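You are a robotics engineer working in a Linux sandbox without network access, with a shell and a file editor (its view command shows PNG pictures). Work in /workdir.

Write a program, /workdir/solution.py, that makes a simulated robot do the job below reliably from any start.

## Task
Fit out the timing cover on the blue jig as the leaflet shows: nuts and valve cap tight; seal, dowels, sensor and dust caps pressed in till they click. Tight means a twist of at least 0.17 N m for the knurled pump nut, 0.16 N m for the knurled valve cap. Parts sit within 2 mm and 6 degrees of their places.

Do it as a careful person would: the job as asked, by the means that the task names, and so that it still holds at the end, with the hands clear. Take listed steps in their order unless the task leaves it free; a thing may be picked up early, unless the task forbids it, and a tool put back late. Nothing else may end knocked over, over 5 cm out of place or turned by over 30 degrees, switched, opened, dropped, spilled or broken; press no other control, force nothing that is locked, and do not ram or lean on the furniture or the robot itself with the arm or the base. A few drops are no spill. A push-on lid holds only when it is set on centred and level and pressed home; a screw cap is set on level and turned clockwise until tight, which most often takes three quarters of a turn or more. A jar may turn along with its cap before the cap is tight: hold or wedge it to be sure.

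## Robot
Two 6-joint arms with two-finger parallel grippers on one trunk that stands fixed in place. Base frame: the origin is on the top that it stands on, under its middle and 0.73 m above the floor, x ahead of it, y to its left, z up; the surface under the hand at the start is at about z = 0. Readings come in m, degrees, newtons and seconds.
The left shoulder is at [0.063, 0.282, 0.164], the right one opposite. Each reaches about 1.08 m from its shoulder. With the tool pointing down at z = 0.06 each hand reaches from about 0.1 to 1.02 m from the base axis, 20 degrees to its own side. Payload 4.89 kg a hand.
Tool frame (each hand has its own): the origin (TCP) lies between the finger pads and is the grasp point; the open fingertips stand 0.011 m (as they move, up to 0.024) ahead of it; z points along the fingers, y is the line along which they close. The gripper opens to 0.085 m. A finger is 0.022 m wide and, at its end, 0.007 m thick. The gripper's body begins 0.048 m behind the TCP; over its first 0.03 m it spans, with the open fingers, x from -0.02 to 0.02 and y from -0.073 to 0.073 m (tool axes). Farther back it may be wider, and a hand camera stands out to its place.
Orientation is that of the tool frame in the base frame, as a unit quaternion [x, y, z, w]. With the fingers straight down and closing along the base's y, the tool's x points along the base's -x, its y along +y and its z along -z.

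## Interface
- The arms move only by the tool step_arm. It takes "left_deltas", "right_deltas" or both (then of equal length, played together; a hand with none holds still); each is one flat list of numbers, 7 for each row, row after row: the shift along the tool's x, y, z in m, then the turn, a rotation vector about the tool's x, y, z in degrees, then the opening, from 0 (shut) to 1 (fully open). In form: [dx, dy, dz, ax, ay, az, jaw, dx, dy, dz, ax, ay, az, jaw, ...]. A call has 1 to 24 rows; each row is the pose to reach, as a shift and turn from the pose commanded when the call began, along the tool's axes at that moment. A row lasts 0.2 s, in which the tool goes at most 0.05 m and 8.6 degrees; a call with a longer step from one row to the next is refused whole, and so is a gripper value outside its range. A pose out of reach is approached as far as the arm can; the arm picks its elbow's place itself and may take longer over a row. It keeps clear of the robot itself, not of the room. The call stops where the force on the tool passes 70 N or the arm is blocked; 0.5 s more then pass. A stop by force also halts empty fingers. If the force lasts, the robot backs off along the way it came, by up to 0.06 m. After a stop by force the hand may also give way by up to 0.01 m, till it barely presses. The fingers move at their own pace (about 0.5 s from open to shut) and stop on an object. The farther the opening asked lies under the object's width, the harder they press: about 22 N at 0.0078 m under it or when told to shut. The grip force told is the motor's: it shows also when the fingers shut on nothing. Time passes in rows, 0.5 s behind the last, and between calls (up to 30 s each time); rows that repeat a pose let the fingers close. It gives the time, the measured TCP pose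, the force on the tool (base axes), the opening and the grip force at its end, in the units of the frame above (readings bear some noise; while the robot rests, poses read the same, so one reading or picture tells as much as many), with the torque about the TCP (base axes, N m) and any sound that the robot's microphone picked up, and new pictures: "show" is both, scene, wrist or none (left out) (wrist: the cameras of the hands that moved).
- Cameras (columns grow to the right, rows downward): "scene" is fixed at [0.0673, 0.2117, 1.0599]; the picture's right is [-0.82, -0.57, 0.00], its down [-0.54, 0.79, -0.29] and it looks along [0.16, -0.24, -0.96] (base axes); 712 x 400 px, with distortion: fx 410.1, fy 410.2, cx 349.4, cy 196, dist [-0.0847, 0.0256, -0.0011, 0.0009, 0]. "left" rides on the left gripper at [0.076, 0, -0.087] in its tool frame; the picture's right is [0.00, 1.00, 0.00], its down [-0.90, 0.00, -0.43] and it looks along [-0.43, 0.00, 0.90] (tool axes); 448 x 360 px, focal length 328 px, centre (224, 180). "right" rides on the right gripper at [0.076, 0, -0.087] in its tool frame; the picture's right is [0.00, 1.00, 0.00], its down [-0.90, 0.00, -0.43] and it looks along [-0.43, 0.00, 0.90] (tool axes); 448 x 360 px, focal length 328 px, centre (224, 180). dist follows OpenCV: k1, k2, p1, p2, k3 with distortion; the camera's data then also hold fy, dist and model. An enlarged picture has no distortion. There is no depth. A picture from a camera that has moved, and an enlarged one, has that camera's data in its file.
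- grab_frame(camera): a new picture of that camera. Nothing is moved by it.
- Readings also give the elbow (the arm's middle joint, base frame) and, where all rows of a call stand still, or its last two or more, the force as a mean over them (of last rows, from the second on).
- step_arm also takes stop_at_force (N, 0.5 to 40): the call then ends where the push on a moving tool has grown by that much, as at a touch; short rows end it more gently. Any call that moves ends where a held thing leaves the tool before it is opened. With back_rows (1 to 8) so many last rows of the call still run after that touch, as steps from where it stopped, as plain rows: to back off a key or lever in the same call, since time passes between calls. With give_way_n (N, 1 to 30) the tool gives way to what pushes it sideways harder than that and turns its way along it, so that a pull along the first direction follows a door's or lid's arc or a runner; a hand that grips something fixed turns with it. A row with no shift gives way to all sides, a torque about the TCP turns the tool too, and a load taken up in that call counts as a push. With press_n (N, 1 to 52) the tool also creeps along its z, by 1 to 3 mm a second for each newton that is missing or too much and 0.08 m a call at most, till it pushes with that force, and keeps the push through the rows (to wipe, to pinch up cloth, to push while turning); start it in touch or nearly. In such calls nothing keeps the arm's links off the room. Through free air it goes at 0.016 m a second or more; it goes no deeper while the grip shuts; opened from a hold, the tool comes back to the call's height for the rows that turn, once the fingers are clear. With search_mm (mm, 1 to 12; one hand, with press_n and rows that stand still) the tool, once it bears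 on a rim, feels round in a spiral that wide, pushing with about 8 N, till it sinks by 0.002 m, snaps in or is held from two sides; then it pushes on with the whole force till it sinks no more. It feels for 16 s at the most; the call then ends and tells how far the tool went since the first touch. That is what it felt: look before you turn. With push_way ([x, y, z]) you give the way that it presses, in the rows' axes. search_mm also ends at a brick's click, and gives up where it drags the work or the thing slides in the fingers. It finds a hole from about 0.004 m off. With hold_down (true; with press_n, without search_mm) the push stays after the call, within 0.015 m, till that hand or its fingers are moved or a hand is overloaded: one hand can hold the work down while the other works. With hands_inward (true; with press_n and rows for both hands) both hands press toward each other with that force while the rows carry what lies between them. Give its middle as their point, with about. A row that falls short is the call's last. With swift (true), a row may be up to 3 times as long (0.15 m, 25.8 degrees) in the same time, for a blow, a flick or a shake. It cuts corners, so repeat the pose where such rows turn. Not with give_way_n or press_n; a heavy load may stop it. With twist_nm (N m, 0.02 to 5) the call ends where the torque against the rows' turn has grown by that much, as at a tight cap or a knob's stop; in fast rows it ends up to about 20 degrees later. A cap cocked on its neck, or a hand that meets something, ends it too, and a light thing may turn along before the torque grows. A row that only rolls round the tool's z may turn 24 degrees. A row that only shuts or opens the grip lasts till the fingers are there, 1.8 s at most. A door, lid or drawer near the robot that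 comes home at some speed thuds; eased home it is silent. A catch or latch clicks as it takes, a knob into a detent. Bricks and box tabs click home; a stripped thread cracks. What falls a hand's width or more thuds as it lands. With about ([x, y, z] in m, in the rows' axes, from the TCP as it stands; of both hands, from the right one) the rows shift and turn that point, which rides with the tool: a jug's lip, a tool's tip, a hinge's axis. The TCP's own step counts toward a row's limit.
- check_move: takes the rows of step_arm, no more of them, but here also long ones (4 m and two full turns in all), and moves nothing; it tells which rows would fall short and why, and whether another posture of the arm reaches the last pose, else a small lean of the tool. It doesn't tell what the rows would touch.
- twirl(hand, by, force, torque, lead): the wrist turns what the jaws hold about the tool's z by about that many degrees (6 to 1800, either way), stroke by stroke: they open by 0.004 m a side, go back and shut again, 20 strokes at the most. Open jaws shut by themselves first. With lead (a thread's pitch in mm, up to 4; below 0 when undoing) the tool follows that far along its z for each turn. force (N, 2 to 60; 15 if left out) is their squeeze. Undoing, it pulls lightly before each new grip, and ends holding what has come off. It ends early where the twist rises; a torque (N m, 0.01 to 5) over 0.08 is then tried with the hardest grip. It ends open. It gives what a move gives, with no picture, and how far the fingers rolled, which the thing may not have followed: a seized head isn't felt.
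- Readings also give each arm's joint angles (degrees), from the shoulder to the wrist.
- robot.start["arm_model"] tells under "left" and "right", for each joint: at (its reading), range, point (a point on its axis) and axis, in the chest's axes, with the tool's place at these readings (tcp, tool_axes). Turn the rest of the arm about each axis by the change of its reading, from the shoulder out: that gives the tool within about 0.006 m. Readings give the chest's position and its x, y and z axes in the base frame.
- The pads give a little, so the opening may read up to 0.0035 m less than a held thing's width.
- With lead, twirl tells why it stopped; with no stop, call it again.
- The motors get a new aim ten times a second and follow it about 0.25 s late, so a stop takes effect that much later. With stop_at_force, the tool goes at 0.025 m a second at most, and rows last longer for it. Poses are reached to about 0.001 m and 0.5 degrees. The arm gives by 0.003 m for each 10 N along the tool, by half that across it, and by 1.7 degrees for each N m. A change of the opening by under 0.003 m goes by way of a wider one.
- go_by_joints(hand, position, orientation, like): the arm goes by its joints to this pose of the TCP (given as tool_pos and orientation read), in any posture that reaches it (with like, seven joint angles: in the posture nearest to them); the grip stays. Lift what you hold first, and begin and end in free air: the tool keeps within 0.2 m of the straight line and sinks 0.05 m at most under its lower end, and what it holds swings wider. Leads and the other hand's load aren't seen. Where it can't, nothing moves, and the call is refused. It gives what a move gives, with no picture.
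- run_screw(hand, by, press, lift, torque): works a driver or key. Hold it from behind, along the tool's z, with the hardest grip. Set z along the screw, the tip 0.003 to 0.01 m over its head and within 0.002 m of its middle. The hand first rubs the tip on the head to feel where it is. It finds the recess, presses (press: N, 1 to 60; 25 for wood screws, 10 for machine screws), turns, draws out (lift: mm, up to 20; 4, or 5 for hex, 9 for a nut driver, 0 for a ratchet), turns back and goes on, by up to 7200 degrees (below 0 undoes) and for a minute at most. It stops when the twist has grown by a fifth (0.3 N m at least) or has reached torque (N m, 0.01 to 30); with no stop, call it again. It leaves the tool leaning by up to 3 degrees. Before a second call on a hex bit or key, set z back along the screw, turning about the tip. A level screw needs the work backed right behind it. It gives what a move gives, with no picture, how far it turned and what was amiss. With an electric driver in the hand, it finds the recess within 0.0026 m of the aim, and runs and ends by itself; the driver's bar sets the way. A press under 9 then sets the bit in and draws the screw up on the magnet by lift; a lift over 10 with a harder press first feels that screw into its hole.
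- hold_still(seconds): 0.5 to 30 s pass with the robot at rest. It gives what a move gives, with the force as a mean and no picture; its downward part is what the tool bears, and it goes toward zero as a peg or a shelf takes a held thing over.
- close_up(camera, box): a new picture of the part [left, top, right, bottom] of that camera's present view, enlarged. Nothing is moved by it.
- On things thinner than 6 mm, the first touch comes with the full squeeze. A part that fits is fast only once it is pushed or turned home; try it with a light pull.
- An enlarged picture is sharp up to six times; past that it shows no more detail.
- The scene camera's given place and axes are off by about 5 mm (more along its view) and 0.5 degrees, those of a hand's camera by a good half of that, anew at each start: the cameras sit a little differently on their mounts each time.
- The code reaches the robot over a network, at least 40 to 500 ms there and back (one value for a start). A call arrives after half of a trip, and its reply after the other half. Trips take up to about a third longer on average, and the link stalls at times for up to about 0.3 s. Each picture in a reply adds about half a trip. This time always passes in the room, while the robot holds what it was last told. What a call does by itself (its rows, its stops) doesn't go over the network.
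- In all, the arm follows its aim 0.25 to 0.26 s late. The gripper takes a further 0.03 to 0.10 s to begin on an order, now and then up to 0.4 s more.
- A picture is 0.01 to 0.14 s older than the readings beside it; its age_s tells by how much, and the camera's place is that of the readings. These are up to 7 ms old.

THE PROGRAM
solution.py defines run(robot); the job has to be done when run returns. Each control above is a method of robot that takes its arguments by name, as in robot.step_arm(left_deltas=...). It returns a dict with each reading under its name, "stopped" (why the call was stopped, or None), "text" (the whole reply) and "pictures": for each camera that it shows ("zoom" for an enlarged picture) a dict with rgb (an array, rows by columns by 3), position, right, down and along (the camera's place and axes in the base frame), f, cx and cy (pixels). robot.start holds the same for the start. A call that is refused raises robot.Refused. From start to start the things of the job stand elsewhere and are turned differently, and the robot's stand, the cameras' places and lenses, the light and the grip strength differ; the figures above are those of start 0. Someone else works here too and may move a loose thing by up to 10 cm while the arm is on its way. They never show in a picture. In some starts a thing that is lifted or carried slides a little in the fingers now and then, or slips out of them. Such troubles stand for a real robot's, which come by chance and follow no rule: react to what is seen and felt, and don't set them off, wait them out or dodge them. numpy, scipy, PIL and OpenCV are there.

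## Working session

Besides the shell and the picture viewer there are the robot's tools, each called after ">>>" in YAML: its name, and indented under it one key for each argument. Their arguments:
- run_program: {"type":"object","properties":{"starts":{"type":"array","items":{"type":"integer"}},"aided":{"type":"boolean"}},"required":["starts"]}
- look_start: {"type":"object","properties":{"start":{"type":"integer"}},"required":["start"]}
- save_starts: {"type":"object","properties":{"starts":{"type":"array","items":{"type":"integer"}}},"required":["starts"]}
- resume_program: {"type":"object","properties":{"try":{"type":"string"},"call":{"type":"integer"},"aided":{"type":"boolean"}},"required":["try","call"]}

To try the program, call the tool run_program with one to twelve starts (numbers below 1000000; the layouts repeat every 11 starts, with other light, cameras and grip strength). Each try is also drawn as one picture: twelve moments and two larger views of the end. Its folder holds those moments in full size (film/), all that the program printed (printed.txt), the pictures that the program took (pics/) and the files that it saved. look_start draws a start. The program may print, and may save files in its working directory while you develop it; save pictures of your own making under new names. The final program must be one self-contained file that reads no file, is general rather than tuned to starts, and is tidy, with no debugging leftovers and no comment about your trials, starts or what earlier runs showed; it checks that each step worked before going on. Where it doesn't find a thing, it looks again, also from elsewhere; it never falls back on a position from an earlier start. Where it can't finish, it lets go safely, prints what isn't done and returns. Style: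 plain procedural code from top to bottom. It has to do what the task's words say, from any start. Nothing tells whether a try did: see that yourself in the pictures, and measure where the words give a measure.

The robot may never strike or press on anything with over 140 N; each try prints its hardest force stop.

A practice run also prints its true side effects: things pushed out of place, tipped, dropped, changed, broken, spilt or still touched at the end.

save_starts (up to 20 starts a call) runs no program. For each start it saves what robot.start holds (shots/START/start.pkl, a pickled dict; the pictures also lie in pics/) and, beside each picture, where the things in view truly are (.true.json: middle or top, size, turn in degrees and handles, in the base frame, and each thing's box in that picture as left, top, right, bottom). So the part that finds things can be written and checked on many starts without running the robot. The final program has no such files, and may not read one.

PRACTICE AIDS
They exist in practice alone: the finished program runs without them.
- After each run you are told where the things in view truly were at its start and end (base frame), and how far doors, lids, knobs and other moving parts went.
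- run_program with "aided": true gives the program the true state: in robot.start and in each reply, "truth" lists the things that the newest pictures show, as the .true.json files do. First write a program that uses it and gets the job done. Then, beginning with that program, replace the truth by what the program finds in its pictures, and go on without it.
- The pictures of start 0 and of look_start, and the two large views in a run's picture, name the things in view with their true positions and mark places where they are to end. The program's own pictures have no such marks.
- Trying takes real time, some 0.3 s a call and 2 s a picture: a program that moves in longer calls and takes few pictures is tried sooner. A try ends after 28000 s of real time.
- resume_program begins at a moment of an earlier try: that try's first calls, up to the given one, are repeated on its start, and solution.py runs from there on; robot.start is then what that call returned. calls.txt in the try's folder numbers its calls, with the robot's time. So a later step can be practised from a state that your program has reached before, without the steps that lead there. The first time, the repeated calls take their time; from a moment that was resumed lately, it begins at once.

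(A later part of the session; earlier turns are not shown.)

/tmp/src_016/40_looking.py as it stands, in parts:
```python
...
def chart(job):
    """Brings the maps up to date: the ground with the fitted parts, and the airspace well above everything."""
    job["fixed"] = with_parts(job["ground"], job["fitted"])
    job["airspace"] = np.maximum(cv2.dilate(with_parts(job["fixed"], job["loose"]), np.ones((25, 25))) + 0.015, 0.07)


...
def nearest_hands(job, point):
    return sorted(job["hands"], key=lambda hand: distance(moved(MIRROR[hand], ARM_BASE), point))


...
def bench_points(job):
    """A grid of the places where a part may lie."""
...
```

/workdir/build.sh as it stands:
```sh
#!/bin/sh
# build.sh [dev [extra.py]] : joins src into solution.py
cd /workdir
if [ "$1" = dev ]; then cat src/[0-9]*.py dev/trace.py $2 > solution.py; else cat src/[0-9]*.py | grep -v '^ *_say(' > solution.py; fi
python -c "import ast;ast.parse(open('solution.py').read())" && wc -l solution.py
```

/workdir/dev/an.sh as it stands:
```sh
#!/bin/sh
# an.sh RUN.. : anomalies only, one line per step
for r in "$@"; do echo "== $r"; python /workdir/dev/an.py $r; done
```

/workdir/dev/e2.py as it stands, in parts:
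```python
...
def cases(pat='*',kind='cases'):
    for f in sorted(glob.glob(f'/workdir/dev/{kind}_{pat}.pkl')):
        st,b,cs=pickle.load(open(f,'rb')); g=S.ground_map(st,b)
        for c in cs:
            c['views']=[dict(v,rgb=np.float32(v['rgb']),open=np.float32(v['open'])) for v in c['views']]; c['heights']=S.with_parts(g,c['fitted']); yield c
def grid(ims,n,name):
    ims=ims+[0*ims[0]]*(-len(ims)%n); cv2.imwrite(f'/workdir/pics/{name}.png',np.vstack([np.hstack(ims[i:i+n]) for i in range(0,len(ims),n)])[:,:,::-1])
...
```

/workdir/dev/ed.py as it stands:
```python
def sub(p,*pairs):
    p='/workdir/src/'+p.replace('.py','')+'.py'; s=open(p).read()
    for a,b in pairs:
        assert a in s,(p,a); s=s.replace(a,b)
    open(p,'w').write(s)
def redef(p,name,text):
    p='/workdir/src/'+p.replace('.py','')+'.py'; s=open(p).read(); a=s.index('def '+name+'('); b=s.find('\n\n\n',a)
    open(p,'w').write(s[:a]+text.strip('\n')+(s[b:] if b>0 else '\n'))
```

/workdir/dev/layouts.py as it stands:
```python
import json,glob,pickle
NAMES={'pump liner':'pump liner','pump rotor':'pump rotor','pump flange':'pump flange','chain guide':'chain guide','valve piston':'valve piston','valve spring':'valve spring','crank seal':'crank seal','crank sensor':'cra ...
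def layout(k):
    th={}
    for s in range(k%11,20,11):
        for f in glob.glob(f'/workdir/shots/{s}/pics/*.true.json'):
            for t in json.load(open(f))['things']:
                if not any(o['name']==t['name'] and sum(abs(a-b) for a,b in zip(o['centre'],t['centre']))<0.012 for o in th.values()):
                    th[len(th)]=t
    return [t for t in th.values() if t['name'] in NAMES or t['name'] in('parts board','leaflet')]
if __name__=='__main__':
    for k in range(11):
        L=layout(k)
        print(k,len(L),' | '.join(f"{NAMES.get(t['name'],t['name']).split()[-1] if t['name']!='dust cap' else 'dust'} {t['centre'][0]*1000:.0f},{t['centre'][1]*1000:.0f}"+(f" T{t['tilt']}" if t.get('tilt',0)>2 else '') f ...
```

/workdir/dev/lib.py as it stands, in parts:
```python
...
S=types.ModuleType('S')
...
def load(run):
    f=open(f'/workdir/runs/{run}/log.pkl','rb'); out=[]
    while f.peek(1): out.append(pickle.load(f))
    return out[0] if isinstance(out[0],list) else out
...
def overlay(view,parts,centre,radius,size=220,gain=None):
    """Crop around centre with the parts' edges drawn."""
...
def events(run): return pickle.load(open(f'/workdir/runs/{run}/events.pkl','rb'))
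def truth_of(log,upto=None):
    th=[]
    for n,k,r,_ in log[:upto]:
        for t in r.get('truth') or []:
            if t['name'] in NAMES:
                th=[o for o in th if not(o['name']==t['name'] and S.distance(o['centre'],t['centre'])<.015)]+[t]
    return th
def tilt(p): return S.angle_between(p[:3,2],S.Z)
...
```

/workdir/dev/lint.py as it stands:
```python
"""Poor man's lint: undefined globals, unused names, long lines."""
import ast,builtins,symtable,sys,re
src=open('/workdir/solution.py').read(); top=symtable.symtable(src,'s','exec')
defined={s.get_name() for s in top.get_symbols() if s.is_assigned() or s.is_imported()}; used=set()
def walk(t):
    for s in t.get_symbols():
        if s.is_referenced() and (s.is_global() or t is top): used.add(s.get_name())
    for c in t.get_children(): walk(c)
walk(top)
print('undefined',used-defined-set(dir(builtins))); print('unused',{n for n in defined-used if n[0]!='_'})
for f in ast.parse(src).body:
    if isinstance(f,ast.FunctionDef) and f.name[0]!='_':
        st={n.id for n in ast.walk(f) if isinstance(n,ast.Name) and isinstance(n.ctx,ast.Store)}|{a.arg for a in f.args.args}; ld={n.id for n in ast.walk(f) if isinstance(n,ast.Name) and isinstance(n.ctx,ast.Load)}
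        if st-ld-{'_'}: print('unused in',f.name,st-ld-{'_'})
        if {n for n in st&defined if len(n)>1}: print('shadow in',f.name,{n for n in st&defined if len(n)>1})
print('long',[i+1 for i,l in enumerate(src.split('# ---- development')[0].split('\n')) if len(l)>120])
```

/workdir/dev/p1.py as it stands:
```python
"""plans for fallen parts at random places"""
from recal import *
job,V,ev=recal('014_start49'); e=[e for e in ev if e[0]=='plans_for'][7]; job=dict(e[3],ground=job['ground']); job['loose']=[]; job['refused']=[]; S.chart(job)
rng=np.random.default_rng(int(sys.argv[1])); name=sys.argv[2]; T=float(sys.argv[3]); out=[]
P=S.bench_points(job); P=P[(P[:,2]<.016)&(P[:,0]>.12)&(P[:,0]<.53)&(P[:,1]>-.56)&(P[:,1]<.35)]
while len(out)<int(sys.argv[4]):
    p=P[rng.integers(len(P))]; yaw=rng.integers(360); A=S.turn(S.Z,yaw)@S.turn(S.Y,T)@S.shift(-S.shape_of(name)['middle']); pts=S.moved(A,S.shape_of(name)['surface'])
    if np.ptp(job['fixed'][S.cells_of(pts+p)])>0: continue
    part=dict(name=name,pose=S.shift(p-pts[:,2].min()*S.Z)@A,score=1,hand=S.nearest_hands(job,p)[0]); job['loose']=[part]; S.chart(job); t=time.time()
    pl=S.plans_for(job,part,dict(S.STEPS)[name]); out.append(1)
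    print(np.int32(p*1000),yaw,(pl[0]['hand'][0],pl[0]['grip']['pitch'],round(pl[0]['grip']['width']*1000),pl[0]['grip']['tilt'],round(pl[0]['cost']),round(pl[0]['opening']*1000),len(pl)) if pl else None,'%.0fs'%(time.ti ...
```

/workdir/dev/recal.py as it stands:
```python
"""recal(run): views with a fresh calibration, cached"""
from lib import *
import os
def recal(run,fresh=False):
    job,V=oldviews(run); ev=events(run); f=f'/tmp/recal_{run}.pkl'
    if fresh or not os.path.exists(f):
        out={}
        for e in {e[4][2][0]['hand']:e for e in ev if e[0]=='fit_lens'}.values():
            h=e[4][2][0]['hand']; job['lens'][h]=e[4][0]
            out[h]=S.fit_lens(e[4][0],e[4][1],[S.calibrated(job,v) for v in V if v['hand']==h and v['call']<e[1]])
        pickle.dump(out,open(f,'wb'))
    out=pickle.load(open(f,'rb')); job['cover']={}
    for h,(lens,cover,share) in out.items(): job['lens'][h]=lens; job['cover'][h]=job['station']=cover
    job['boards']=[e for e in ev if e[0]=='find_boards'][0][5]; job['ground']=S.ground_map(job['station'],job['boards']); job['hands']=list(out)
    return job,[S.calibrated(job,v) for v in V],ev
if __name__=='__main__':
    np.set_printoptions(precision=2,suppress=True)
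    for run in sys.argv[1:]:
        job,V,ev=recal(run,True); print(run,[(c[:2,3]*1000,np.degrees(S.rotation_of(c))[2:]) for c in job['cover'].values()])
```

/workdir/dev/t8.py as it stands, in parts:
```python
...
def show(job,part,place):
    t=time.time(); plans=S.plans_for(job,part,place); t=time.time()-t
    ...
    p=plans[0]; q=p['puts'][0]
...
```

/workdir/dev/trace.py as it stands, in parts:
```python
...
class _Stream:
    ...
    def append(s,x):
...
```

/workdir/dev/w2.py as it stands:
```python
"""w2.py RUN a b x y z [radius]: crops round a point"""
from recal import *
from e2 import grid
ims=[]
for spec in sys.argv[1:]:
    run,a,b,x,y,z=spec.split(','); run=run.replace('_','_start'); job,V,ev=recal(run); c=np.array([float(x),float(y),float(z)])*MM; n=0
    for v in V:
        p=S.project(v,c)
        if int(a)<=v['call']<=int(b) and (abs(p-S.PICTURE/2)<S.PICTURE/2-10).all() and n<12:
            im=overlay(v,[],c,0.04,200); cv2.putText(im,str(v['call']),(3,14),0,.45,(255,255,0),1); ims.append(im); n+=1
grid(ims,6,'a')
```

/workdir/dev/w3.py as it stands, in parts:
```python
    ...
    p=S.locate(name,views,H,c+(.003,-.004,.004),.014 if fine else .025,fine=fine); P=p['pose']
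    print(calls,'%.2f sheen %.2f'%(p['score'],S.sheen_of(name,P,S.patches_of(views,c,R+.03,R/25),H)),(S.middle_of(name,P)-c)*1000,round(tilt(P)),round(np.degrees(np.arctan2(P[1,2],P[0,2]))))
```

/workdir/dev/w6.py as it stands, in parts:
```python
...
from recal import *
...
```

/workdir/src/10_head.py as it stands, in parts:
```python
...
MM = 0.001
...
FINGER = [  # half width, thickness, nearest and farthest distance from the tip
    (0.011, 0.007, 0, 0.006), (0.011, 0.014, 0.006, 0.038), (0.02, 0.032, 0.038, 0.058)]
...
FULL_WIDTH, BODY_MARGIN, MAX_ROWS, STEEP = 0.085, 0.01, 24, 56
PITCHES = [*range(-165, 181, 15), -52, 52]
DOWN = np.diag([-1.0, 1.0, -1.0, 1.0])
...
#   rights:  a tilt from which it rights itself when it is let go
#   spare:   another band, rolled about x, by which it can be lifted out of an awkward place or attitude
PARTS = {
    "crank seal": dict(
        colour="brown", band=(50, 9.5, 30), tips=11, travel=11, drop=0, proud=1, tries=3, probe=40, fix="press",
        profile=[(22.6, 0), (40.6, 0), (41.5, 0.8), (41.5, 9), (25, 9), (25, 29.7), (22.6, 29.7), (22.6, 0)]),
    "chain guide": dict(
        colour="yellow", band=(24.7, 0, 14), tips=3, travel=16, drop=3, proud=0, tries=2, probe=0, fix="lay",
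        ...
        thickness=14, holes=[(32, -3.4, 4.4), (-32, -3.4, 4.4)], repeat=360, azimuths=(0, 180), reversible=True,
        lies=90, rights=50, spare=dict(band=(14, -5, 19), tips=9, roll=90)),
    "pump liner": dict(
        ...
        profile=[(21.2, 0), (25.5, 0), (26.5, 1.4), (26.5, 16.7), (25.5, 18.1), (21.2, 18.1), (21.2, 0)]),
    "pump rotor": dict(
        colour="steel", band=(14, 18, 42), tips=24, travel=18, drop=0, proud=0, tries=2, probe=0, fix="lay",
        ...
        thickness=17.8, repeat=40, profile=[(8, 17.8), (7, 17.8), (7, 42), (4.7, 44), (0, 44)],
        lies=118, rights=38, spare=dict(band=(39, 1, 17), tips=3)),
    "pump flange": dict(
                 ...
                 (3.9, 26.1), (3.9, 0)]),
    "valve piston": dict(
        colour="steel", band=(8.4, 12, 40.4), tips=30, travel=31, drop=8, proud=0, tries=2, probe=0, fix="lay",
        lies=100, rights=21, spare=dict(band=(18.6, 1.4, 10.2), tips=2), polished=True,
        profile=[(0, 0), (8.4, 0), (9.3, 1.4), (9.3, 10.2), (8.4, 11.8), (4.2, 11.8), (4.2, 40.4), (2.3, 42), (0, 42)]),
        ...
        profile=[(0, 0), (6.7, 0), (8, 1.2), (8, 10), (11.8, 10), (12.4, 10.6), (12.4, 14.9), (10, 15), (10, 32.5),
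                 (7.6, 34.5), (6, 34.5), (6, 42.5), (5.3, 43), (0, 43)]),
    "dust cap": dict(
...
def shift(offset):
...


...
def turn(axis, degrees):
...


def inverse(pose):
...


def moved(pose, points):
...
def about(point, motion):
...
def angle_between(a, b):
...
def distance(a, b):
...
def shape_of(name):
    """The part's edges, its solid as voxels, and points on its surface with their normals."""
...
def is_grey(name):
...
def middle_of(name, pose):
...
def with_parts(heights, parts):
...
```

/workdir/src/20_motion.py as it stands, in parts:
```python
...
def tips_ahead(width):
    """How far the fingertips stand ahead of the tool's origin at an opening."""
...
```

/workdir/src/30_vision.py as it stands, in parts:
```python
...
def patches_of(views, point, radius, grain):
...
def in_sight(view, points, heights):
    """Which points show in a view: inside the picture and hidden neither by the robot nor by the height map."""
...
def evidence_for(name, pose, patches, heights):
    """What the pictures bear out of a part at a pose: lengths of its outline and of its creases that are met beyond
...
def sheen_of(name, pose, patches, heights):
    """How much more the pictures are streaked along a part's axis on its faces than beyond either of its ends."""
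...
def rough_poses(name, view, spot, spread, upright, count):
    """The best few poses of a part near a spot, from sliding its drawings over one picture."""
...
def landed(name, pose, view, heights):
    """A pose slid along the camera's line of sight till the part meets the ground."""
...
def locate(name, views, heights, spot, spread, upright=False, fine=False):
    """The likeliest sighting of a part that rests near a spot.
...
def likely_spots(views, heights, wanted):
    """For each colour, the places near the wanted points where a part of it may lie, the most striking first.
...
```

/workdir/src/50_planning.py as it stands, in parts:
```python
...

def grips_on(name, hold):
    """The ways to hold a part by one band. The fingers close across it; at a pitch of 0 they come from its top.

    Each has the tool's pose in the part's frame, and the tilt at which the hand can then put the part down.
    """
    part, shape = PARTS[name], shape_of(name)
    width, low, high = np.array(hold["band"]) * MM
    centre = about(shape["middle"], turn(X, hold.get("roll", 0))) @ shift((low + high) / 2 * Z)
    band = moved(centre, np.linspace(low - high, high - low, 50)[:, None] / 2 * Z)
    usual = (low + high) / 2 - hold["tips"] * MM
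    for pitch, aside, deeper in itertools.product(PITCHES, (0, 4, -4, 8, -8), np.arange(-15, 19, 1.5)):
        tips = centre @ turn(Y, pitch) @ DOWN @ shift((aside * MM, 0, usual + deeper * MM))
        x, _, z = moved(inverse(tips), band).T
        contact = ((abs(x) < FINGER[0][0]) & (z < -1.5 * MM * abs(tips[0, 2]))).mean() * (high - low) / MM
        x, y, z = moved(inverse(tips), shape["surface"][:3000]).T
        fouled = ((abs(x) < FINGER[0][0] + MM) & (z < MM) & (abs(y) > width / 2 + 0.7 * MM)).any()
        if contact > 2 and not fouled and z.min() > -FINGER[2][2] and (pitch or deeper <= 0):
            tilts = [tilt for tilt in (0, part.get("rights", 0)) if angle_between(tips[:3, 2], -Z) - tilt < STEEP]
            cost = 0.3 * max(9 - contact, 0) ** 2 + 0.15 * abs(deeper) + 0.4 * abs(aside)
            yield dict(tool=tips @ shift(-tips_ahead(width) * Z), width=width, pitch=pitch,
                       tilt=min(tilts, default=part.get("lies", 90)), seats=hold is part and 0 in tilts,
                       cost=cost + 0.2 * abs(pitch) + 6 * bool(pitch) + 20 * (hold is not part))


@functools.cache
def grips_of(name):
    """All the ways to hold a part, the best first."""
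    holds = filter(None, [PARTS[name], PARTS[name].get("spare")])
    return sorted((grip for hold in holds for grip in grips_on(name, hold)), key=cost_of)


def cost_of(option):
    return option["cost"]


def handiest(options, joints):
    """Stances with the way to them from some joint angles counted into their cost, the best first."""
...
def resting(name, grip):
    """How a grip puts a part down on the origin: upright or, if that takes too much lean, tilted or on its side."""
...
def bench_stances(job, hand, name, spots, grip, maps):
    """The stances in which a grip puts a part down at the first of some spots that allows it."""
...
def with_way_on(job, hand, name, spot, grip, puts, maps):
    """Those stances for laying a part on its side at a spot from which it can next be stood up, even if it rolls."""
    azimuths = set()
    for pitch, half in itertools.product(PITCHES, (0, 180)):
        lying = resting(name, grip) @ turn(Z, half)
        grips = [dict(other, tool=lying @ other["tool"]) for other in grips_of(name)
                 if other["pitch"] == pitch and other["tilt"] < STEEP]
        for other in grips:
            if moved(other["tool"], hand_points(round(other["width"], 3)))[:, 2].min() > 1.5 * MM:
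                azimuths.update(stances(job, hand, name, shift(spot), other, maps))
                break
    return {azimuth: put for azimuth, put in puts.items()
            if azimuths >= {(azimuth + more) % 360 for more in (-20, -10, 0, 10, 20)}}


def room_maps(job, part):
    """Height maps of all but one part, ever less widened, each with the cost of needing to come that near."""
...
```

```bash
cd /workdir/dev && cat > /tmp/a.py <<'E'
import sys; sys.path.insert(0,'/workdir/dev')
from recal import *
from e2 import grid
np.set_printoptions(precision=1,suppress=True,linewidth=200)
name='pump rotor'
import collections
for n in (name,'valve piston','chain guide'):
    d={}
    for g in S.grips_of(n): d.setdefault((round(g['width']*1000),g['pitch'],g['tilt']),round(g['cost']))
    print(n,{k:v for k,v in sorted(d.items()) if k[1]>=0})
job,V,ev=recal('016_start111'); c=np.array([267,23,16])*MM; H=job['ground']; ims=[]
for calls in [(324,327,330),(334,340,349),(358,377),(404,428,432)]:
    views=[v for v in V if v['call'] in calls]
    p=S.locate(name,views,H,c+(.003,-.004,-.004),.03); P=p['pose']
    print(calls,'%.2f sheen %.2f'%(p['score'],S.sheen_of(name,P,S.patches_of(views,c,.06,.03/25),H)),(S.middle_of(name,P)-c)*1000,round(tilt(P)),round(np.degrees(np.arctan2(P[1,2],P[0,2]))),np.round(S.evidence_for(name,P,S.patches_of(views,c,.06,.03/25),H),2))
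    ims+=[overlay(v,[(name,P)],c,.04,200) for v in views]
grid(ims,6,'a')
E
python /tmp/a.py
```

```text
pump rotor {(14, 0, 0): 0, (14, 15, 0): 9, (14, 30, 0): 12, (14, 45, 0): 15, (14, 52, 0): 17, (14, 60, 38): 19, (14, 75, 38): 22, (14, 90, 38): 24, (14, 105, 118): 30, (39, 0, 0): 20, (39, 15, 0): 29, (39, 30, 0): 32, (39, 45, 0): 35, (39, 52, 0): 36, (39, 60, 38): 38, (39, 75, 38): 41, (39, 90, 38): 44, (39, 105, 118): 47, (39, 120, 118): 50, (39, 135, 118): 53, (39, 150, 118): 56, (39, 165, 118): 59, (39, 180, 118): 62}
valve piston {(8, 0, 0): 0, (8, 15, 0): 9, (8, 30, 0): 12, (8, 45, 0): 15, (8, 52, 0): 17, (8, 60, 21): 19, (8, 75, 21): 22, (8, 90, 100): 25, (8, 105, 100): 28, (8, 120, 100): 32, (8, 135, 100): 38, (19, 0, 0): 25, (19, 15, 0): 31, (19, 30, 0): 32, (19, 45, 0): 35, (19, 52, 0): 36, (19, 60, 21): 38, (19, 75, 21): 41, (19, 90, 100): 44, (19, 105, 100): 47, (19, 120, 100): 50, (19, 135, 100): 53, (19, 150, 100): 56, (19, 165, 100): 59, (19, 180, 100): 62}
chain guide {(14, 0, 50): 20, (14, 15, 50): 29, (14, 30, 50): 32, (14, 45, 50): 36, (14, 120, 50): 50, (14, 135, 50): 53, (14, 150, 50): 56, (14, 165, 50): 59, (14, 180, 50): 62, (25, 0, 0): 0, (25, 15, 0): 9, (25, 30, 0): 12, (25, 45, 0): 17, (25, 135, 90): 39, (25, 150, 90): 36, (25, 165, 90): 39, (25, 180, 90): 42}
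(324, 327, 330) 0.42 sheen 0.54 [ 0.5 -0.2 -0.5] 118 132 [ 66.4  21.2 501.3   1. ]
(334, 340, 349) 0.39 sheen 0.66 [ 0.2 -0.3 -0.5] 118 134 [ 57.3  17.7 430.9   1. ]
(358, 377) 0.43 sheen 0.25 [-0.3 -0.  -0.4] 118 131 [ 57.4   9.  346.5   1. ]
(404, 428, 432) 0.30 sheen 0.62 [-0.5 -0.2 -0.5] 118 137 [ 12.5  10.2 402.    1. ]
```

View /workdir/pics/a.png

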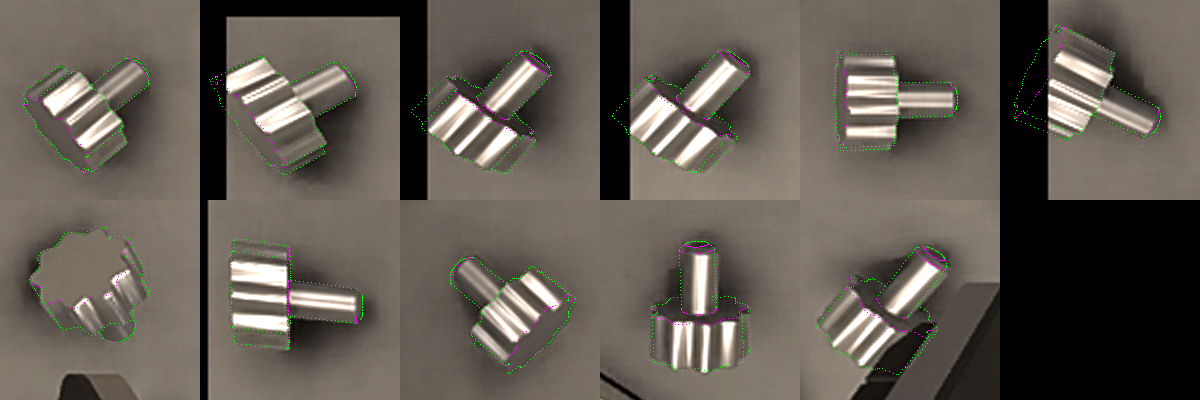

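```bash
cd /workdir/dev && python - <<'E'
from ed import *
sub('10_head',('''spare=dict(band=(39, 1, 17), tips=3)),''','''spare=dict(band=(39, 1, 17), tips=3), polished=True),'''))
E
sed -i "s/job\['loose'\]=\[\]; job\['refused'\]=\[\]; S.chart(job)/job['loose']=[]; job['refused']=[]; job['fitted']=[]; S.chart(job)/" p1.py; cat s1.py | head -30
(python w6.py 016_111,rotor,317,335,300,60 2>&1 | tail -8 ; python t8.py 016_116:409 016_118:177 016_118:661 016_118:880 ) > /tmp/o1 2>&1 & python p1.py 0 'pump rotor' 118 8; echo; python p1.py 1 'valve piston' 100 10; wait; echo; cat /tmp/o1
```

```text
"""survey regression"""
from recal import *
for s in sys.argv[1:]:
    run=s if 'start' in s else f'007_start{s}'; job,V,ev=recal(run); e=[e for e in ev if e[0]=='spot_parts'][0]
    job.update(fitted=[],loose=[]); S.chart(job); first=[e for e in ev if e[0]=='find_jig'][0][2]
    views=[v for v in V if first<=v['call']<e[1]]; t=time.time()
    found=S.spot_parts([n for n,*_ in S.STEPS],views,job['fixed'],S.bench_points(job),[],[dict(name=n,pose=job['station']@S.shift(np.array(p)*1e-3)) for n,p in S.STEPS])
    print(run,'layout',int(run.split('start')[1])%11,len(views),'views',f'{time.time()-t:.0f}s'); report(found,truth_of(load(run),e[1])); sys.stdout.flush()
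    pickle.dump(dict({k:job[k] for k in('station','boards','cover','hands')},loose=found),open(f'/workdir/dev/survey_{run}.pkl','wb'))
[ 480 -219   12] 229 ('r', -90, 14, 38, 46, 40, 76) 10s | [ 160 -299    0] 5 ('r', -75, 14, 38, 44, 40, 12) 4s | [180 340   0] 292 ('l', -75, 14, 38, 45, 40, 32) 5s | [380 300   0] 195 ('r', 75, 39, 38, 73, 65, 17) 8s | [ 360 -399   14] 336 ('r', -75, 14, 38, 44, 40, 21) 3s | [400 220  14] 0 ('l', -75, 14, 38, 44, 40, 54) 6s | [ 279 -419   14] 308 ('r', -75, 14, 38, 44, 40, 26) 4s | [ 360 -479   14] 12 ('r', 75, 14, 38, 44, 40, 42) 4s | 
[ 320 -479   14] 184 ('r', -105, 8, 100, 67, 34, 16) 9s | [440  40  12] 342 ('l', -75, 8, 21, 45, 34, 4) 4s | [140   0   0] 51 ('l', -52, 8, 0, 44, 34, 38) 6s | [480 100   0] 152 ('l', 90, 19, 100, 104, 24, 2) 12s | [220 180  14] 297 ('l', -45, 8, 0, 44, 34, 65) 8s | [ 400 -439   14] 197 ('r', -90, 8, 100, 65, 34, 4) 7s | [ 160 -139    0] 9 ('r', 75, 19, 21, 67, 45, 52) 12s | [460 180  14] 118 ('l', -45, 8, 0, 44, 34, 59) 10s | [ 180 -459    0] 109 None 11s | [260 320   0] 145 ('l', 105, 8, 100, 68, 34, 6) 7s | 
016_111,rotor,317,335,300,60 6s [('0.72', array([267.1,  22.7,  15.6]), 118)]
016_116:409 pump rotor T143 right pitch 105 w39 tilt118 grip 47 lean 38 open 65 gap 64 put 2 [ 320. -300.   15.] total 66 n973 36s
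016_118:177 valve piston T110 left pitch 105 w19 tilt100 grip 53 lean 10 open 33 gap 105 put 1 [320. 300.  15.] total 96 n16 15s
016_118:661 chain guide NO PLAN 3s
016_118:880 crank sensor NO PLAN 3s
```

```bash
cd /workdir/dev && python - <<'E'
from ed import *
sub('10_head',('''        lies=90, rights=50, spare=dict(band=(14, -5, 19), tips=9, roll=90)),''','''        lies=90, rights=50),'''),
('''spare=dict(band=(39, 1, 17), tips=3)''','spare=(39, 1, 17)'),('spare=dict(band=(18.6, 1.4, 10.2), tips=2)','spare=(18.6, 1.4, 10.2)'),
('another band, rolled about x, by which','another band, by which'))
redef('50_planning','grips_on','''def grips_on(name, band, tips, roll, pitches):
    """The ways to hold a part by a band, which may be rolled about x; at a pitch of 0 the fingers come from its top.

    Each has the tool's pose in the part's frame, and the tilt at which the hand can then put the part down.
    """
    part, shape = PARTS[name], shape_of(name)
    width, low, high = np.array(band) * MM
    centre = about(shape["middle"], turn(X, roll)) @ shift((low + high) / 2 * Z)
    line = moved(centre, np.linspace(low - high, high - low, 50)[:, None] / 2 * Z)
    for pitch, aside, deeper in itertools.product(pitches, (0, 4, -4, 8, -8), np.arange(-15, 19, 1.5)):
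        ends = centre @ turn(Y, pitch) @ DOWN @ shift((aside * MM, 0, (low + high) / 2 + (deeper - tips) * MM))
        x, _, z = moved(inverse(ends), line).T
        contact = ((abs(x) < FINGER[0][0]) & (z < -1.5 * MM * abs(ends[0, 2]))).mean() * (high - low) / MM
        x, y, z = moved(inverse(ends), shape["surface"][:3000]).T
        fouled = ((abs(x) < FINGER[0][0] + MM) & (z < MM) & (abs(y) > width / 2 + 0.7 * MM)).any()
        if contact > 2 and not fouled and z.min() > -FINGER[2][2] and (pitch or deeper <= 0):
            tilts = [tilt for tilt in (0, part.get("rights", 0)) if angle_between(ends[:3, 2], -Z) - tilt < STEEP]
            cost = 0.3 * max(9 - contact, 0) ** 2 + 0.15 * abs(deeper) + 0.4 * abs(aside)
            yield dict(tool=ends @ shift(-tips_ahead(width) * Z), width=width, pitch=pitch,
                       tilt=min(tilts, default=part.get("lies", 90)), cost=cost + 0.2 * abs(pitch) + 6 * bool(pitch))
''')
redef('50_planning','grips_of','''def grips_of(name):
    """The ways to hold a part, the best first. Those by its spare band, or end to end, serve only to move it."""
    part, height = PARTS[name], shape_of(name)["height"] / MM
    half = max(part["band"][0] / 2, 5)
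    holds = [(0, part["band"], part["tips"], 0, PITCHES),
             (35, (height, height / 2 - half, height / 2 + half), height / 2 - 4, 90, [0])]
    if "spare" in part:
        holds.append((20, part["spare"], 3, 0, PITCHES))
    return sorted((dict(grip, cost=grip["cost"] + cost, seats=cost == grip["tilt"] == 0)
                   for cost, *hold in holds for grip in grips_on(name, *hold)), key=cost_of)
''')
sub('50_planning',('''for pitch, half in itertools.product(PITCHES, (0, 180)):
        lying = resting(name, grip) @ turn(Z, half)''','''for pitch, rolled in itertools.product(PITCHES, range(0, 360, 90)):
        lying = resting(name, grip) @ turn(Z, rolled)'''))
E
cat > /tmp/a.py <<'E'
import sys; sys.path.insert(0,'/workdir/dev')
from recal import *
from t8 import show
job,V,ev=recal('014_start49'); e=[e for e in ev if e[0]=='plans_for'][7]; job=dict(e[3],ground=job['ground']); job['loose']=[]; job['refused']=[]; job['fitted']=[]; S.chart(job)
B=job['boards'][0]; print(B[:3,3])
for name,A in [('chain guide',S.turn(S.X,90)),('chain guide',S.turn(S.X,-90)),('pump liner',S.turn(S.X,90))]+[(n,S.turn(S.Y,T)) for n,T in (('dowel',90),('valve piston',100),('pump nut',90),('valve spring',90),('dust cap',90),('crank sensor',97))]:
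    A=A@S.shift(-S.shape_of(name)['middle']); pts=S.moved(A,S.shape_of(name)['surface']); gap=.03 if abs(A[1,2])>.5 else .001
    pose=B@S.shift((0,-.08-gap-pts[:,1].max(),-pts[:,2].min()))@A
    part=dict(name=name,pose=pose,score=1,hand=S.nearest_hands(job,pose[:3,3])[0]); job['loose']=[part]; S.chart(job); p=show(job,part,dict(S.STEPS)[name])
    if p and p['grip']['tilt']>56:
        maps=S.room_maps(job,part); t=time.time(); spot=p['puts'][0]['spot']; puts=S.bench_stances(job,p['hand'],name,[spot],p['grip'],maps); print('   way on',len(puts),len(S.with_way_on(job,p['hand'],name,spot,p['grip'],puts,maps)),'%.1fs'%(time.time()-t))
E
python /tmp/a.py > /tmp/o1 2>&1 & python t8.py 016_118:880; python s1.py 014_start44 014_start45 014_start46 014_start47 014_start48; wait; cat /tmp/o1
```

```text
016_118:880 crank sensor T98 left pitch 0 w43 tilt90 grip 36 lean 14 open 57 gap 40 put 0 [340. 460.   0.] total 77 n28 6s
014_start44 layout 0 35 views 37s
    ok 15 scores [0.57 0.69 0.74 0.77 0.78]
014_start45 layout 1 28 views 39s
    ok 15 scores [0.65 0.72 0.73 0.78 0.79]
014_start46 layout 2 36 views 42s
    ok 15 scores [0.67 0.68 0.78 0.8  0.8 ]
014_start47 layout 3 35 views 64s
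    ok 15 scores [0.53 0.7  0.73 0.75 0.76]
014_start48 layout 4 35 views 42s
    ok  valve cap     0.98 [ 339. -566.   13.] T0 | knurled valve cap d1 T180
    ok 15 scores [0.58 0.63 0.69 0.7  0.72]
[0.3378 0.2    0.    ]
chain guide T90 left pitch 0 w14 tilt50 grip 39 lean 0 open 28 gap 123 put 4 [340. 200.  15.] total 58 n84 2s
chain guide T90 left pitch 0 w14 tilt50 grip 39 lean 0 open 28 gap 123 put 4 [340. 200.  15.] total 58 n84 2s
pump liner T90 left pitch 45 w53 tilt0 grip 17 lean 45 open 67 gap 64 put 5 [340. 180.  15.] total 43 n315 78s
dowel T90 left pitch 0 w26 tilt90 grip 38 lean 0 open 40 gap 86 put 0 [320. 180.  15.] total 80 n14 13s
   way on 34 20 0.6s
valve piston T100 left pitch 0 w42 tilt100 grip 41 lean 10 open 68 gap 97 put 1 [320. 180.  15.] total 83 n12 10s
   way on 34 21 0.8s
pump nut T90 left pitch 0 w26 tilt90 grip 36 lean 0 open 40 gap 86 put 0 [320. 180.  15.] total 76 n150 16s
   way on 34 20 0.5s
valve spring T90 left pitch 0 w28 tilt90 grip 38 lean 0 open 42 gap 86 put 0 [320. 180.  15.] total 78 n96 22s
   way on 34 20 0.5s
dust cap T90 left pitch 0 w22 tilt90 grip 38 lean 0 open 36 gap 86 put 0 [320. 180.  15.] total 78 n184 19s
   way on 35 22 0.7s
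crank sensor T97 left pitch 0 w43 tilt90 grip 37 lean 7 open 57 gap 94 put 0 [320. 180.  15.] total 78 n126 9s
   way on 34 20 0.5s
```

```bash
cd /workdir/dev && cat > w7.py <<'E'
"""w7.py name RUN.. : replay the close looks at a part, old score -> new"""
from recal import *
name=[n for n in S.PARTS if sys.argv[1] in n][0]
if os.environ.get('LIES'): S.PARTS[name]['lies']=int(os.environ['LIES'])
for run in sys.argv[2:]:
    run=run.replace('_','_start'); job,V,ev=recal(run); out=[]
    for e in ev:
        if e[0]=='inspect' and e[4][0]['name']==name:
            views=[v for v in V if e[1]<=v['call']<e[2] and v['zoom']]
            if len(views)<2: continue
            H=S.with_parts(job['ground'],e[3]['fitted']); p=S.locate(name,views,H,S.middle_of(name,e[4][0]['pose']),.014,fine=True); o=e[5]
            out.append(f"{e[2]}: "+(f"{o['score']:.2f}T{tilt(o['pose']):.0f}" if o else 'None')+f">{p['score']:.2f}T{tilt(p['pose']):.0f}")
    print(run,' | '.join(out),flush=True)
E
LIES=98 python w7.py sensor 016_112 016_115 016_116 016_118 014_44 014_45 014_46 014_47 > /tmp/o1 2>&1 & python w7.py rotor 016_111 016_115 014_44 014_45 014_46 014_47 014_48 014_49 014_50 014_51 014_53 014_54 014_58; wait; cat /tmp/o1
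```

```text
016_start111 307: 0.64T0>0.67T0
016_start115 237: None>0.15T118 | 254: 0.72T0>0.75T0 | 284: 0.71T0>0.76T0
014_start44 217: 0.73T0>0.77T0
014_start45 237: 0.80T0>0.81T0
014_start46 240: 0.79T0>0.80T0
014_start47 230: 0.74T0>0.77T0
014_start48 296: 0.68T0>0.71T0
014_start49 296: 0.60T27>0.61T27 | 311: 0.77T0>0.77T0
014_start50 228: 0.79T0>0.79T0
014_start51 237: 0.74T0>0.77T0
014_start53 210: 0.75T0>0.76T0
014_start54 218: 0.69T0>0.70T0
014_start58 207: 0.74T0>0.76T0 | 222: 0.76T0>0.78T0
016_start112 529: 0.82T0>0.82T0 | 573: 0.65T95>0.63T95 | 592: 0.84T0>0.83T0
016_start115 310: 0.81T0>0.79T0 | 349: 0.55T97>0.54T98 | 374: 0.72T97>0.71T98 | 451: 0.71T98>0.69T98 | 470: 0.84T0>0.84T0
016_start116 866: 0.83T0>0.84T0 | 924: 0.73T97>0.72T98 | 945: 0.80T0>0.80T0
016_start118 847: 0.86T0>0.86T0 | 881: 0.67T98>0.66T98 | 906: 0.76T98>0.75T98 | 934: 0.65T98>0.65T98 | 956: None>0.30T70 | 994: 0.67T98>0.67T98 | 1016: 0.68T98>0.67T98 | 1038: 0.65T98>0.64T98 | 1060: 0.64T98>0.63T98 | 1082: 0.65T98>0.64T98 | 1104: 0.79T0>0.79T0
014_start44 614: 0.83T0>0.84T0
014_start45 678: 0.82T0>0.82T0
014_start46 640: 0.82T0>0.82T0
014_start47 1481: 0.76T0>0.76T0
```

```bash
cd /workdir/dev && cat > /tmp/a.py <<'E'
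import sys; sys.path.insert(0,'/workdir/dev')
from lib import *
np.set_printoptions(precision=0,suppress=True,linewidth=200)
def d(p): P=p['pose']; return f"{S.middle_of(p['name'],P)*1000} T{tilt(P):.0f} az{np.degrees(np.arctan2(P[1,2],P[0,2])):.0f}"
for run in ('016_start118','016_start116','016_start115','016_start111','016_start120'):
  for e in events(run):
    if e[0]=='inspect' and e[4][0]['score']==1.0 and tilt(e[4][0]['pose'])>20: print(run[-3:],e[2],e[4][0]['name'],d(e[4][0]),'->',d(e[5]) if e[5] else None)
E
python /tmp/a.py; grep -n "" ../runs/016_start118/trace.txt | grep -E "\[(99[4-9]|100[0-9]|101[0-6]) " | cut -c1-200; python w2.py 016_115,340,349,$(grep "^\[348 .*inspect" ../runs/016_start115/trace.txt | sed 's/.*-> .*\[\(.*\)\] T.*/\1/; s/ //g')
```

```text
118 956 crank sensor [360. 561.  12.] T90 az70 -> None
118 1016 crank sensor [361. 562.  12.] T90 az70 -> [361. 564.  11.] T98 az71
118 1038 crank sensor [360. 562.  12.] T90 az70 -> [362. 564.  11.] T98 az70
118 1060 crank sensor [361. 562.  12.] T90 az70 -> [362. 563.  11.] T98 az69
118 1082 crank sensor [361. 562.  12.] T90 az70 -> [362. 563.  11.] T98 az67
116 180 valve piston [ 464. -455.    7.] T100 az50 -> [ 462. -453.    7.] T100 az47
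116 199 valve piston [ 481. -455.    7.] T100 az80 -> [ 482. -455.    7.] T100 az79
115 374 crank sensor [342. 179.  27.] T90 az-10 -> [344. 180.  26.] T97 az-10
115 607 dust cap [259. 179.  26.] T90 az40 -> [259. 179.  24.] T87 az39
111 622 dust cap [480. 621.  22.] T90 az-90 -> [482. 622.  22.] T88 az-91
120 731 dowel [480.  20.  18.] T90 az100 -> [481.  20.  17.] T93 az100
252:[996 1606s]    step_arm {'stop_at_force': 4} [362.5, 578.9, 72.1] F [0.1, 0.6, -0.1] Tz 0.0100 w 0.0339 
253:[998 1610s]    step_arm {'stop_at_force': 4} [362.2, 571.7, 27.7] F [-0.1, 0.0, -0.2] Tz -0.0100 w 0.0339 
254:[1000 1616s]    step_arm {'stop_at_force': 12} [363.2, 570.3, 100.6] F [-0.1, 0.1, -0.2] Tz 0.0200 w 0.0199 
255:[1000 1616s] pick_up <crank sensor 0.67 [361.5, 562.7, 10.8] T98.1> <plan left pitch90 grip25.8 cost66.3 put0.2 dropNone strokeNone> -> True (from 997, cpu 0.1)
256:[1003 1621s]    step_arm {'stop_at_force': 4} [362.5, 567.7, 50.4] F [-0.6, -1.1, -1.0] Tz 0.0000 w 0.0199 
257:[1004 1625s]    step_arm {'stop_at_force': 2} [363.2, 567.9, 29.9] F [0.4, 0.4, 0.1] Tz 0.0000 w 0.0199 stopped in row 15 (left hand): touch
258:[1006 1630s]    step_arm {'stop_at_force': 12} [362.4, 567.0, 96.3] F [-0.2, -0.7, 1.2] Tz 0.0000 w 0.0342 
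259:[1006 1630s] put_down <plan left pitch90 grip25.8 cost66.3 put0.2 dropNone strokeNone> -> None (from 1001, cpu 0.7)
260:[1015 1638s] inspect <crank sensor 1.00 [360.8, 561.8, 11.7] T90.0> -> <crank sensor 0.68 [360.5, 563.6, 10.7] T98.4> (from 1007, cpu 2.7)
261:[1015 1638s] plans_for <crank sensor 0.68 [360.5, 563.6, 10.7] T98.4> [108, 22, 41.4000] -> [<plan left pitch-90 grip25.8 cost66.0 put0.1 dropNone strokeNone> ..19] (from 1016, cpu 3.0)
```

View /workdir/pics/a.png

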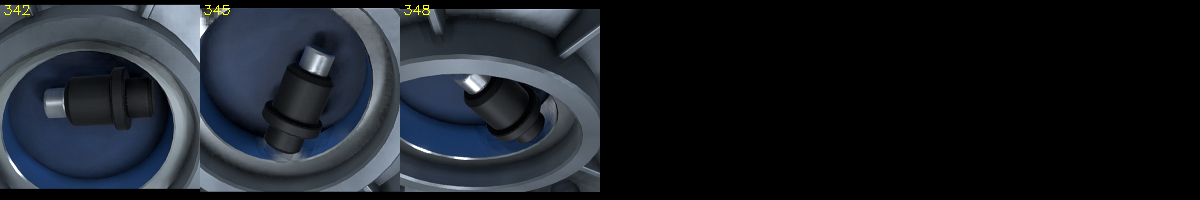

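```bash
cd /workdir/dev && python - <<'E'
from ed import *
sub('10_head',('''(5.3, 43), (0, 43)]),''','''(5.3, 43), (0, 43)], lies=98),'''))
sub('50_planning',('''    return {azimuth: put for azimuth, put in puts.items()
            if azimuths >= {(azimuth + more) % 360 for more in (-20, -10, 0, 10, 20)}}
''','''    leeway = {azimuth: min([50] + [abs(more) for more in range(-40, 41, 10) if (azimuth + more) % 360 not in azimuths])
              for azimuth in puts}
    return {azimuth: dict(put, cost=put["cost"] - 0.2 * leeway[azimuth])
            for azimuth, put in puts.items() if leeway[azimuth] > 20}
'''))
E
python s1.py 014_start49 014_start50 014_start51 > /tmp/o1 2>&1 & python s1.py 014_start53 014_start54 013_start52 2>&1; wait; cat /tmp/o1; cd ..; ./build.sh; python dev/lint.py; free -m; grep -h maxrss runs/016*/trace.txt | awk '{print $4}' | sort -n | tail -3
```

```text
014_start53 layout 9 33 views 33s
    ok 15 scores [0.61 0.77 0.77 0.78 0.8 ]
014_start54 layout 10 33 views 31s
    ok  valve cap     0.67 [ 171. -176.   16.] T18 | knurled valve cap d5 T31
    ok 15 scores [0.57 0.61 0.63 0.67 0.75]
013_start52 layout 8 32 views 34s
    ok 15 scores [0.63 0.65 0.65 0.71 0.71]
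014_start49 layout 5 35 views 383s
    MISS pump rotor [0.331, -0.53, 0.028] 27
    ok 14 scores [0.57 0.68 0.69 0.7  0.75]
014_start50 layout 6 34 views 42s
    ok 15 scores [0.71 0.72 0.73 0.74 0.81]
014_start51 layout 7 33 views 27s
    ok 15 scores [0.6  0.63 0.68 0.71 0.78]
2072 solution.py
undefined set()
unused {'run'}
shadow in edges_of {'run'}
shadow in joints_for {'run'}
long []
               total        used        free      shared  buff/cache   available
Mem:            3984         367        3083          13         772        3616
Swap:              0           0           0
383
383
383
```

```bash
cd /workdir/dev && grep -o "<pump rotor[^>]*>" ../runs/014_start49/trace.txt | head -3; ./an.sh 014_start49 | cut -c1-300; cat > /tmp/a.py <<'E'
import sys; sys.path.insert(0,'/workdir/dev')
from recal import *
from e2 import grid
np.set_printoptions(precision=1,suppress=True,linewidth=200)
name='pump rotor'; ims=[]
for run in ('014_start49','012_start38','007_start27'):
  if not os.path.exists(f'/workdir/runs/{run}/log.pkl'): print('no',run); continue
  job,V,ev=recal(run); c=np.array([330.5,-530.4,28.5])*MM; H=job['ground']; job.update(fitted=[],loose=[]); S.chart(job)
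  e=[e for e in ev if e[0]=='spot_parts'][0]; views=[v for v in V if 6<=v['call']<e[1]]
  spots=S.likely_spots(views,H,S.bench_points(job))['steel']
  for k,spot in enumerate(spots):
    if S.distance(spot,c)<.045:
      p=S.locate(name,views,H,spot,.008+.8*S.shape_of(name)['radius']); P=p['pose']; print(run,k,spot*1000,'%.2f'%p['score'],(S.middle_of(name,P)-c)*1000,round(tilt(P)))
      vs=sorted([v for v in views if S.in_sight(v,c[None],H)[0]],key=lambda v:S.distance(v['camera'][:3,3],c))[:3]
      for v in vs[:2]: print('   ',[(round(tilt(q)),round(S.distance(S.middle_of(name,S.landed(name,q,v,H)),c)*1000)) for q in S.rough_poses(name,v,spot,.032,False,6)])
      ims+=[overlay(v,[(name,P)],c,.05,200) for v in vs]
grid(ims,6,'a')
E
python /tmp/a.py
```

```text
<pump rotor 0.60 [330.6, -530.4, 28.7] T27.9>
<pump rotor 0.60 [330.6, -530.4, 28.7] T27.9>
<pump rotor 0.60 [330.5, -530.4, 28.7] T27.1>
== 014_start49
survey spot14 | SEAL@115 . <the held thing left the tool>@142 | LINER@172 .*3 S | ROTOR@209 spot12 i0.60T27 <the held thing left the tool>@302 pick_upFAIL@304 . | FLANGE@330 i0.64T17 benchR-45c43 put . | NUT@387 check_holdFAIL@407 installFAIL@407 put . | PISTON@561 <the held thing left the tool>@579
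014_start49 8 [ 344. -528.   12.] 0.11 [  4.7   7.1 -11.2] 68
    [(180, 21), (90, 16), (17, 7), (150, 24), (90, 13), (150, 24)]
    [(180, 21), (90, 13), (150, 23), (165, 24), (110, 20), (33, 9)]
012_start38 9 [ 338. -530.   12.] 0.00 [-330.5  530.4   -6.5] 0
    [(17, 7), (180, 22), (165, 22), (150, 25), (165, 23), (150, 23)]
    [(90, 13), (180, 21), (33, 8), (0, 9), (118, 25), (90, 24)]
007_start27 12 [ 340. -528.   12.] 0.49 [0.2 0.1 0.2] 27
    [(90, 13), (17, 8), (150, 25), (180, 20), (90, 17), (90, 15)]
    [(17, 8), (180, 21), (180, 21), (0, 10), (110, 18), (70, 13)]
```

View /workdir/pics/a.png

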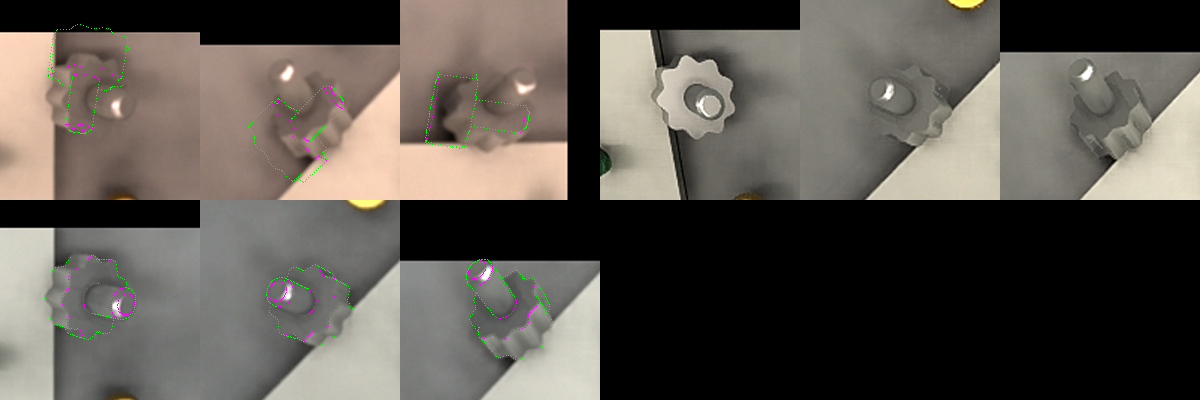

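```bash
cd /workdir/dev && cat > /tmp/a.py <<'E'
import sys; sys.path.insert(0,'/workdir/dev')
from recal import *
np.set_printoptions(precision=0,suppress=True,linewidth=200)
for run in sys.argv[1:]:
  job,V,ev=recal(run); H=job['ground']; job.update(fitted=[],loose=[]); S.chart(job)
  e=[e for e in ev if e[0]=='spot_parts'][0]; views=[v for v in V if 6<=v['call']<e[1]]; T=truth_of(load(run),e[1])
  spots=S.likely_spots(views,H,S.bench_points(job))['steel']; out=[]
  for spot in spots[:30]:
    t=min(T,key=lambda t:S.distance(t['centre'][:2],spot[:2])); d=S.distance(t['centre'][:2],spot[:2]); n=NAMES[t['name']]
    out.append((f"{n.split()[-1]}{d*1000:.0f}" if S.is_grey(n) else '.') if d<S.shape_of(n)['radius']+.012 else str(spot[:2]*1000))
  print(run,len(spots),' '.join(out),flush=True)
E
python /tmp/a.py 014_start49 012_start38 007_start27 014_start44 014_start45 > /tmp/o1 & python /tmp/a.py 014_start46 014_start47 014_start48 014_start50 014_start54; wait; cat /tmp/o1
```

```text
014_start46 50 flange12 . . piston10 . . . . sensor1 . flange40 . . [304. 200.] . . flange52 . [302. 250.] [238. 200.] [238. 150.] cap17 rotor4 [238. 250.] [204. -38.] liner25 . [ 286. -114.] liner15 [ 318. -152.]
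014_start47 50 . . liner21 liner23 cap8 . . liner24 sensor3 . . . piston1 flange11 [318. 190.] rotor6 . [252. 190.] [254. 138.] . . . . [316. 240.] [204. -32.] . [252. 240.] [ 286. -114.] flange52 [ 318. -152.]
014_start48 50 . rotor4 piston0 . . sensor2 cap16 liner25 . . . . . liner21 flange12 . . . . [238. 200.] [204.   0.] [204. -26.] [238. 150.] [302. 250.] [238. 250.] flange52 [ 286. -114.] flange31 [ 318. -152.] [290. -62.]
014_start50 50 . flange17 . rotor9 . . . . . . [302. 300.] sensor3 . [238. 250.] piston2 [238. 300.] . [302. 350.] [204.  84.] . liner26 flange52 . [238. 350.] liner24 flange39 [290.  40.] [284. -12.] cap12 [412.  28.]
014_start54 50 . . . . flange13 liner18 . sensor3 liner24 . . . [304. 200.] rotor9 . . flange52 . . . [204.   0.] [204.  26.] [238. 200.] piston2 . [238. 150.] [238. 250.] flange42 [ 286. -114.] cap18
014_start49 50 . . flange11 piston1 . flange39 . . rotor13 . flange51 [302. 200.] . . sensor1 . [238. 200.] [238. 150.] . [238. 250.] liner17 . [302. 250.] [204. -60.] liner30 [ 286. -114.] [290. -64.] [412. -74.] [ 316. -152.] [330.  14.]
012_start38 50 . . piston1 flange15 . flange34 . . . rotor7 sensor1 flange47 . . [304. 200.] . . . [238. 200.] . liner21 [304. 250.] [238. 150.] [238. 250.] liner29 [ 286. -112.] [330.  16.] [ 316. -150.] [290. -64.] [412. -74.]
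007_start27 50 . . . . flange12 piston1 . . sensor1 . flange39 flange49 rotor9 . flange24 . . [304. 200.] . . [238. 200.] [238. 150.] liner18 [304. 250.] liner29 [238. 250.] [ 286. -114.] [330.  16.] [290. -64.] [ 318. -152.]
014_start44 50 piston1 rotor4 . . . sensor3 . flange8 . . . [304. 200.] [238. 200.] . . [238. 150.] . [204. -28.] [204.   2.] [238. 250.] [302. 250.] liner20 cap18 liner28 . flange44 . [ 286. -114.] [ 318. -152.] [328.  18.]
014_start45 50 . sensor2 . . piston2 flange10 rotor9 . . . . . . . . flange50 [304. 800.] . . [238. 750.] [238. 800.] cap15 [302. 850.] . [238. 850.] [320. 446.] flange42 [368. 444.] [290. 538.] [286. 486.]
```

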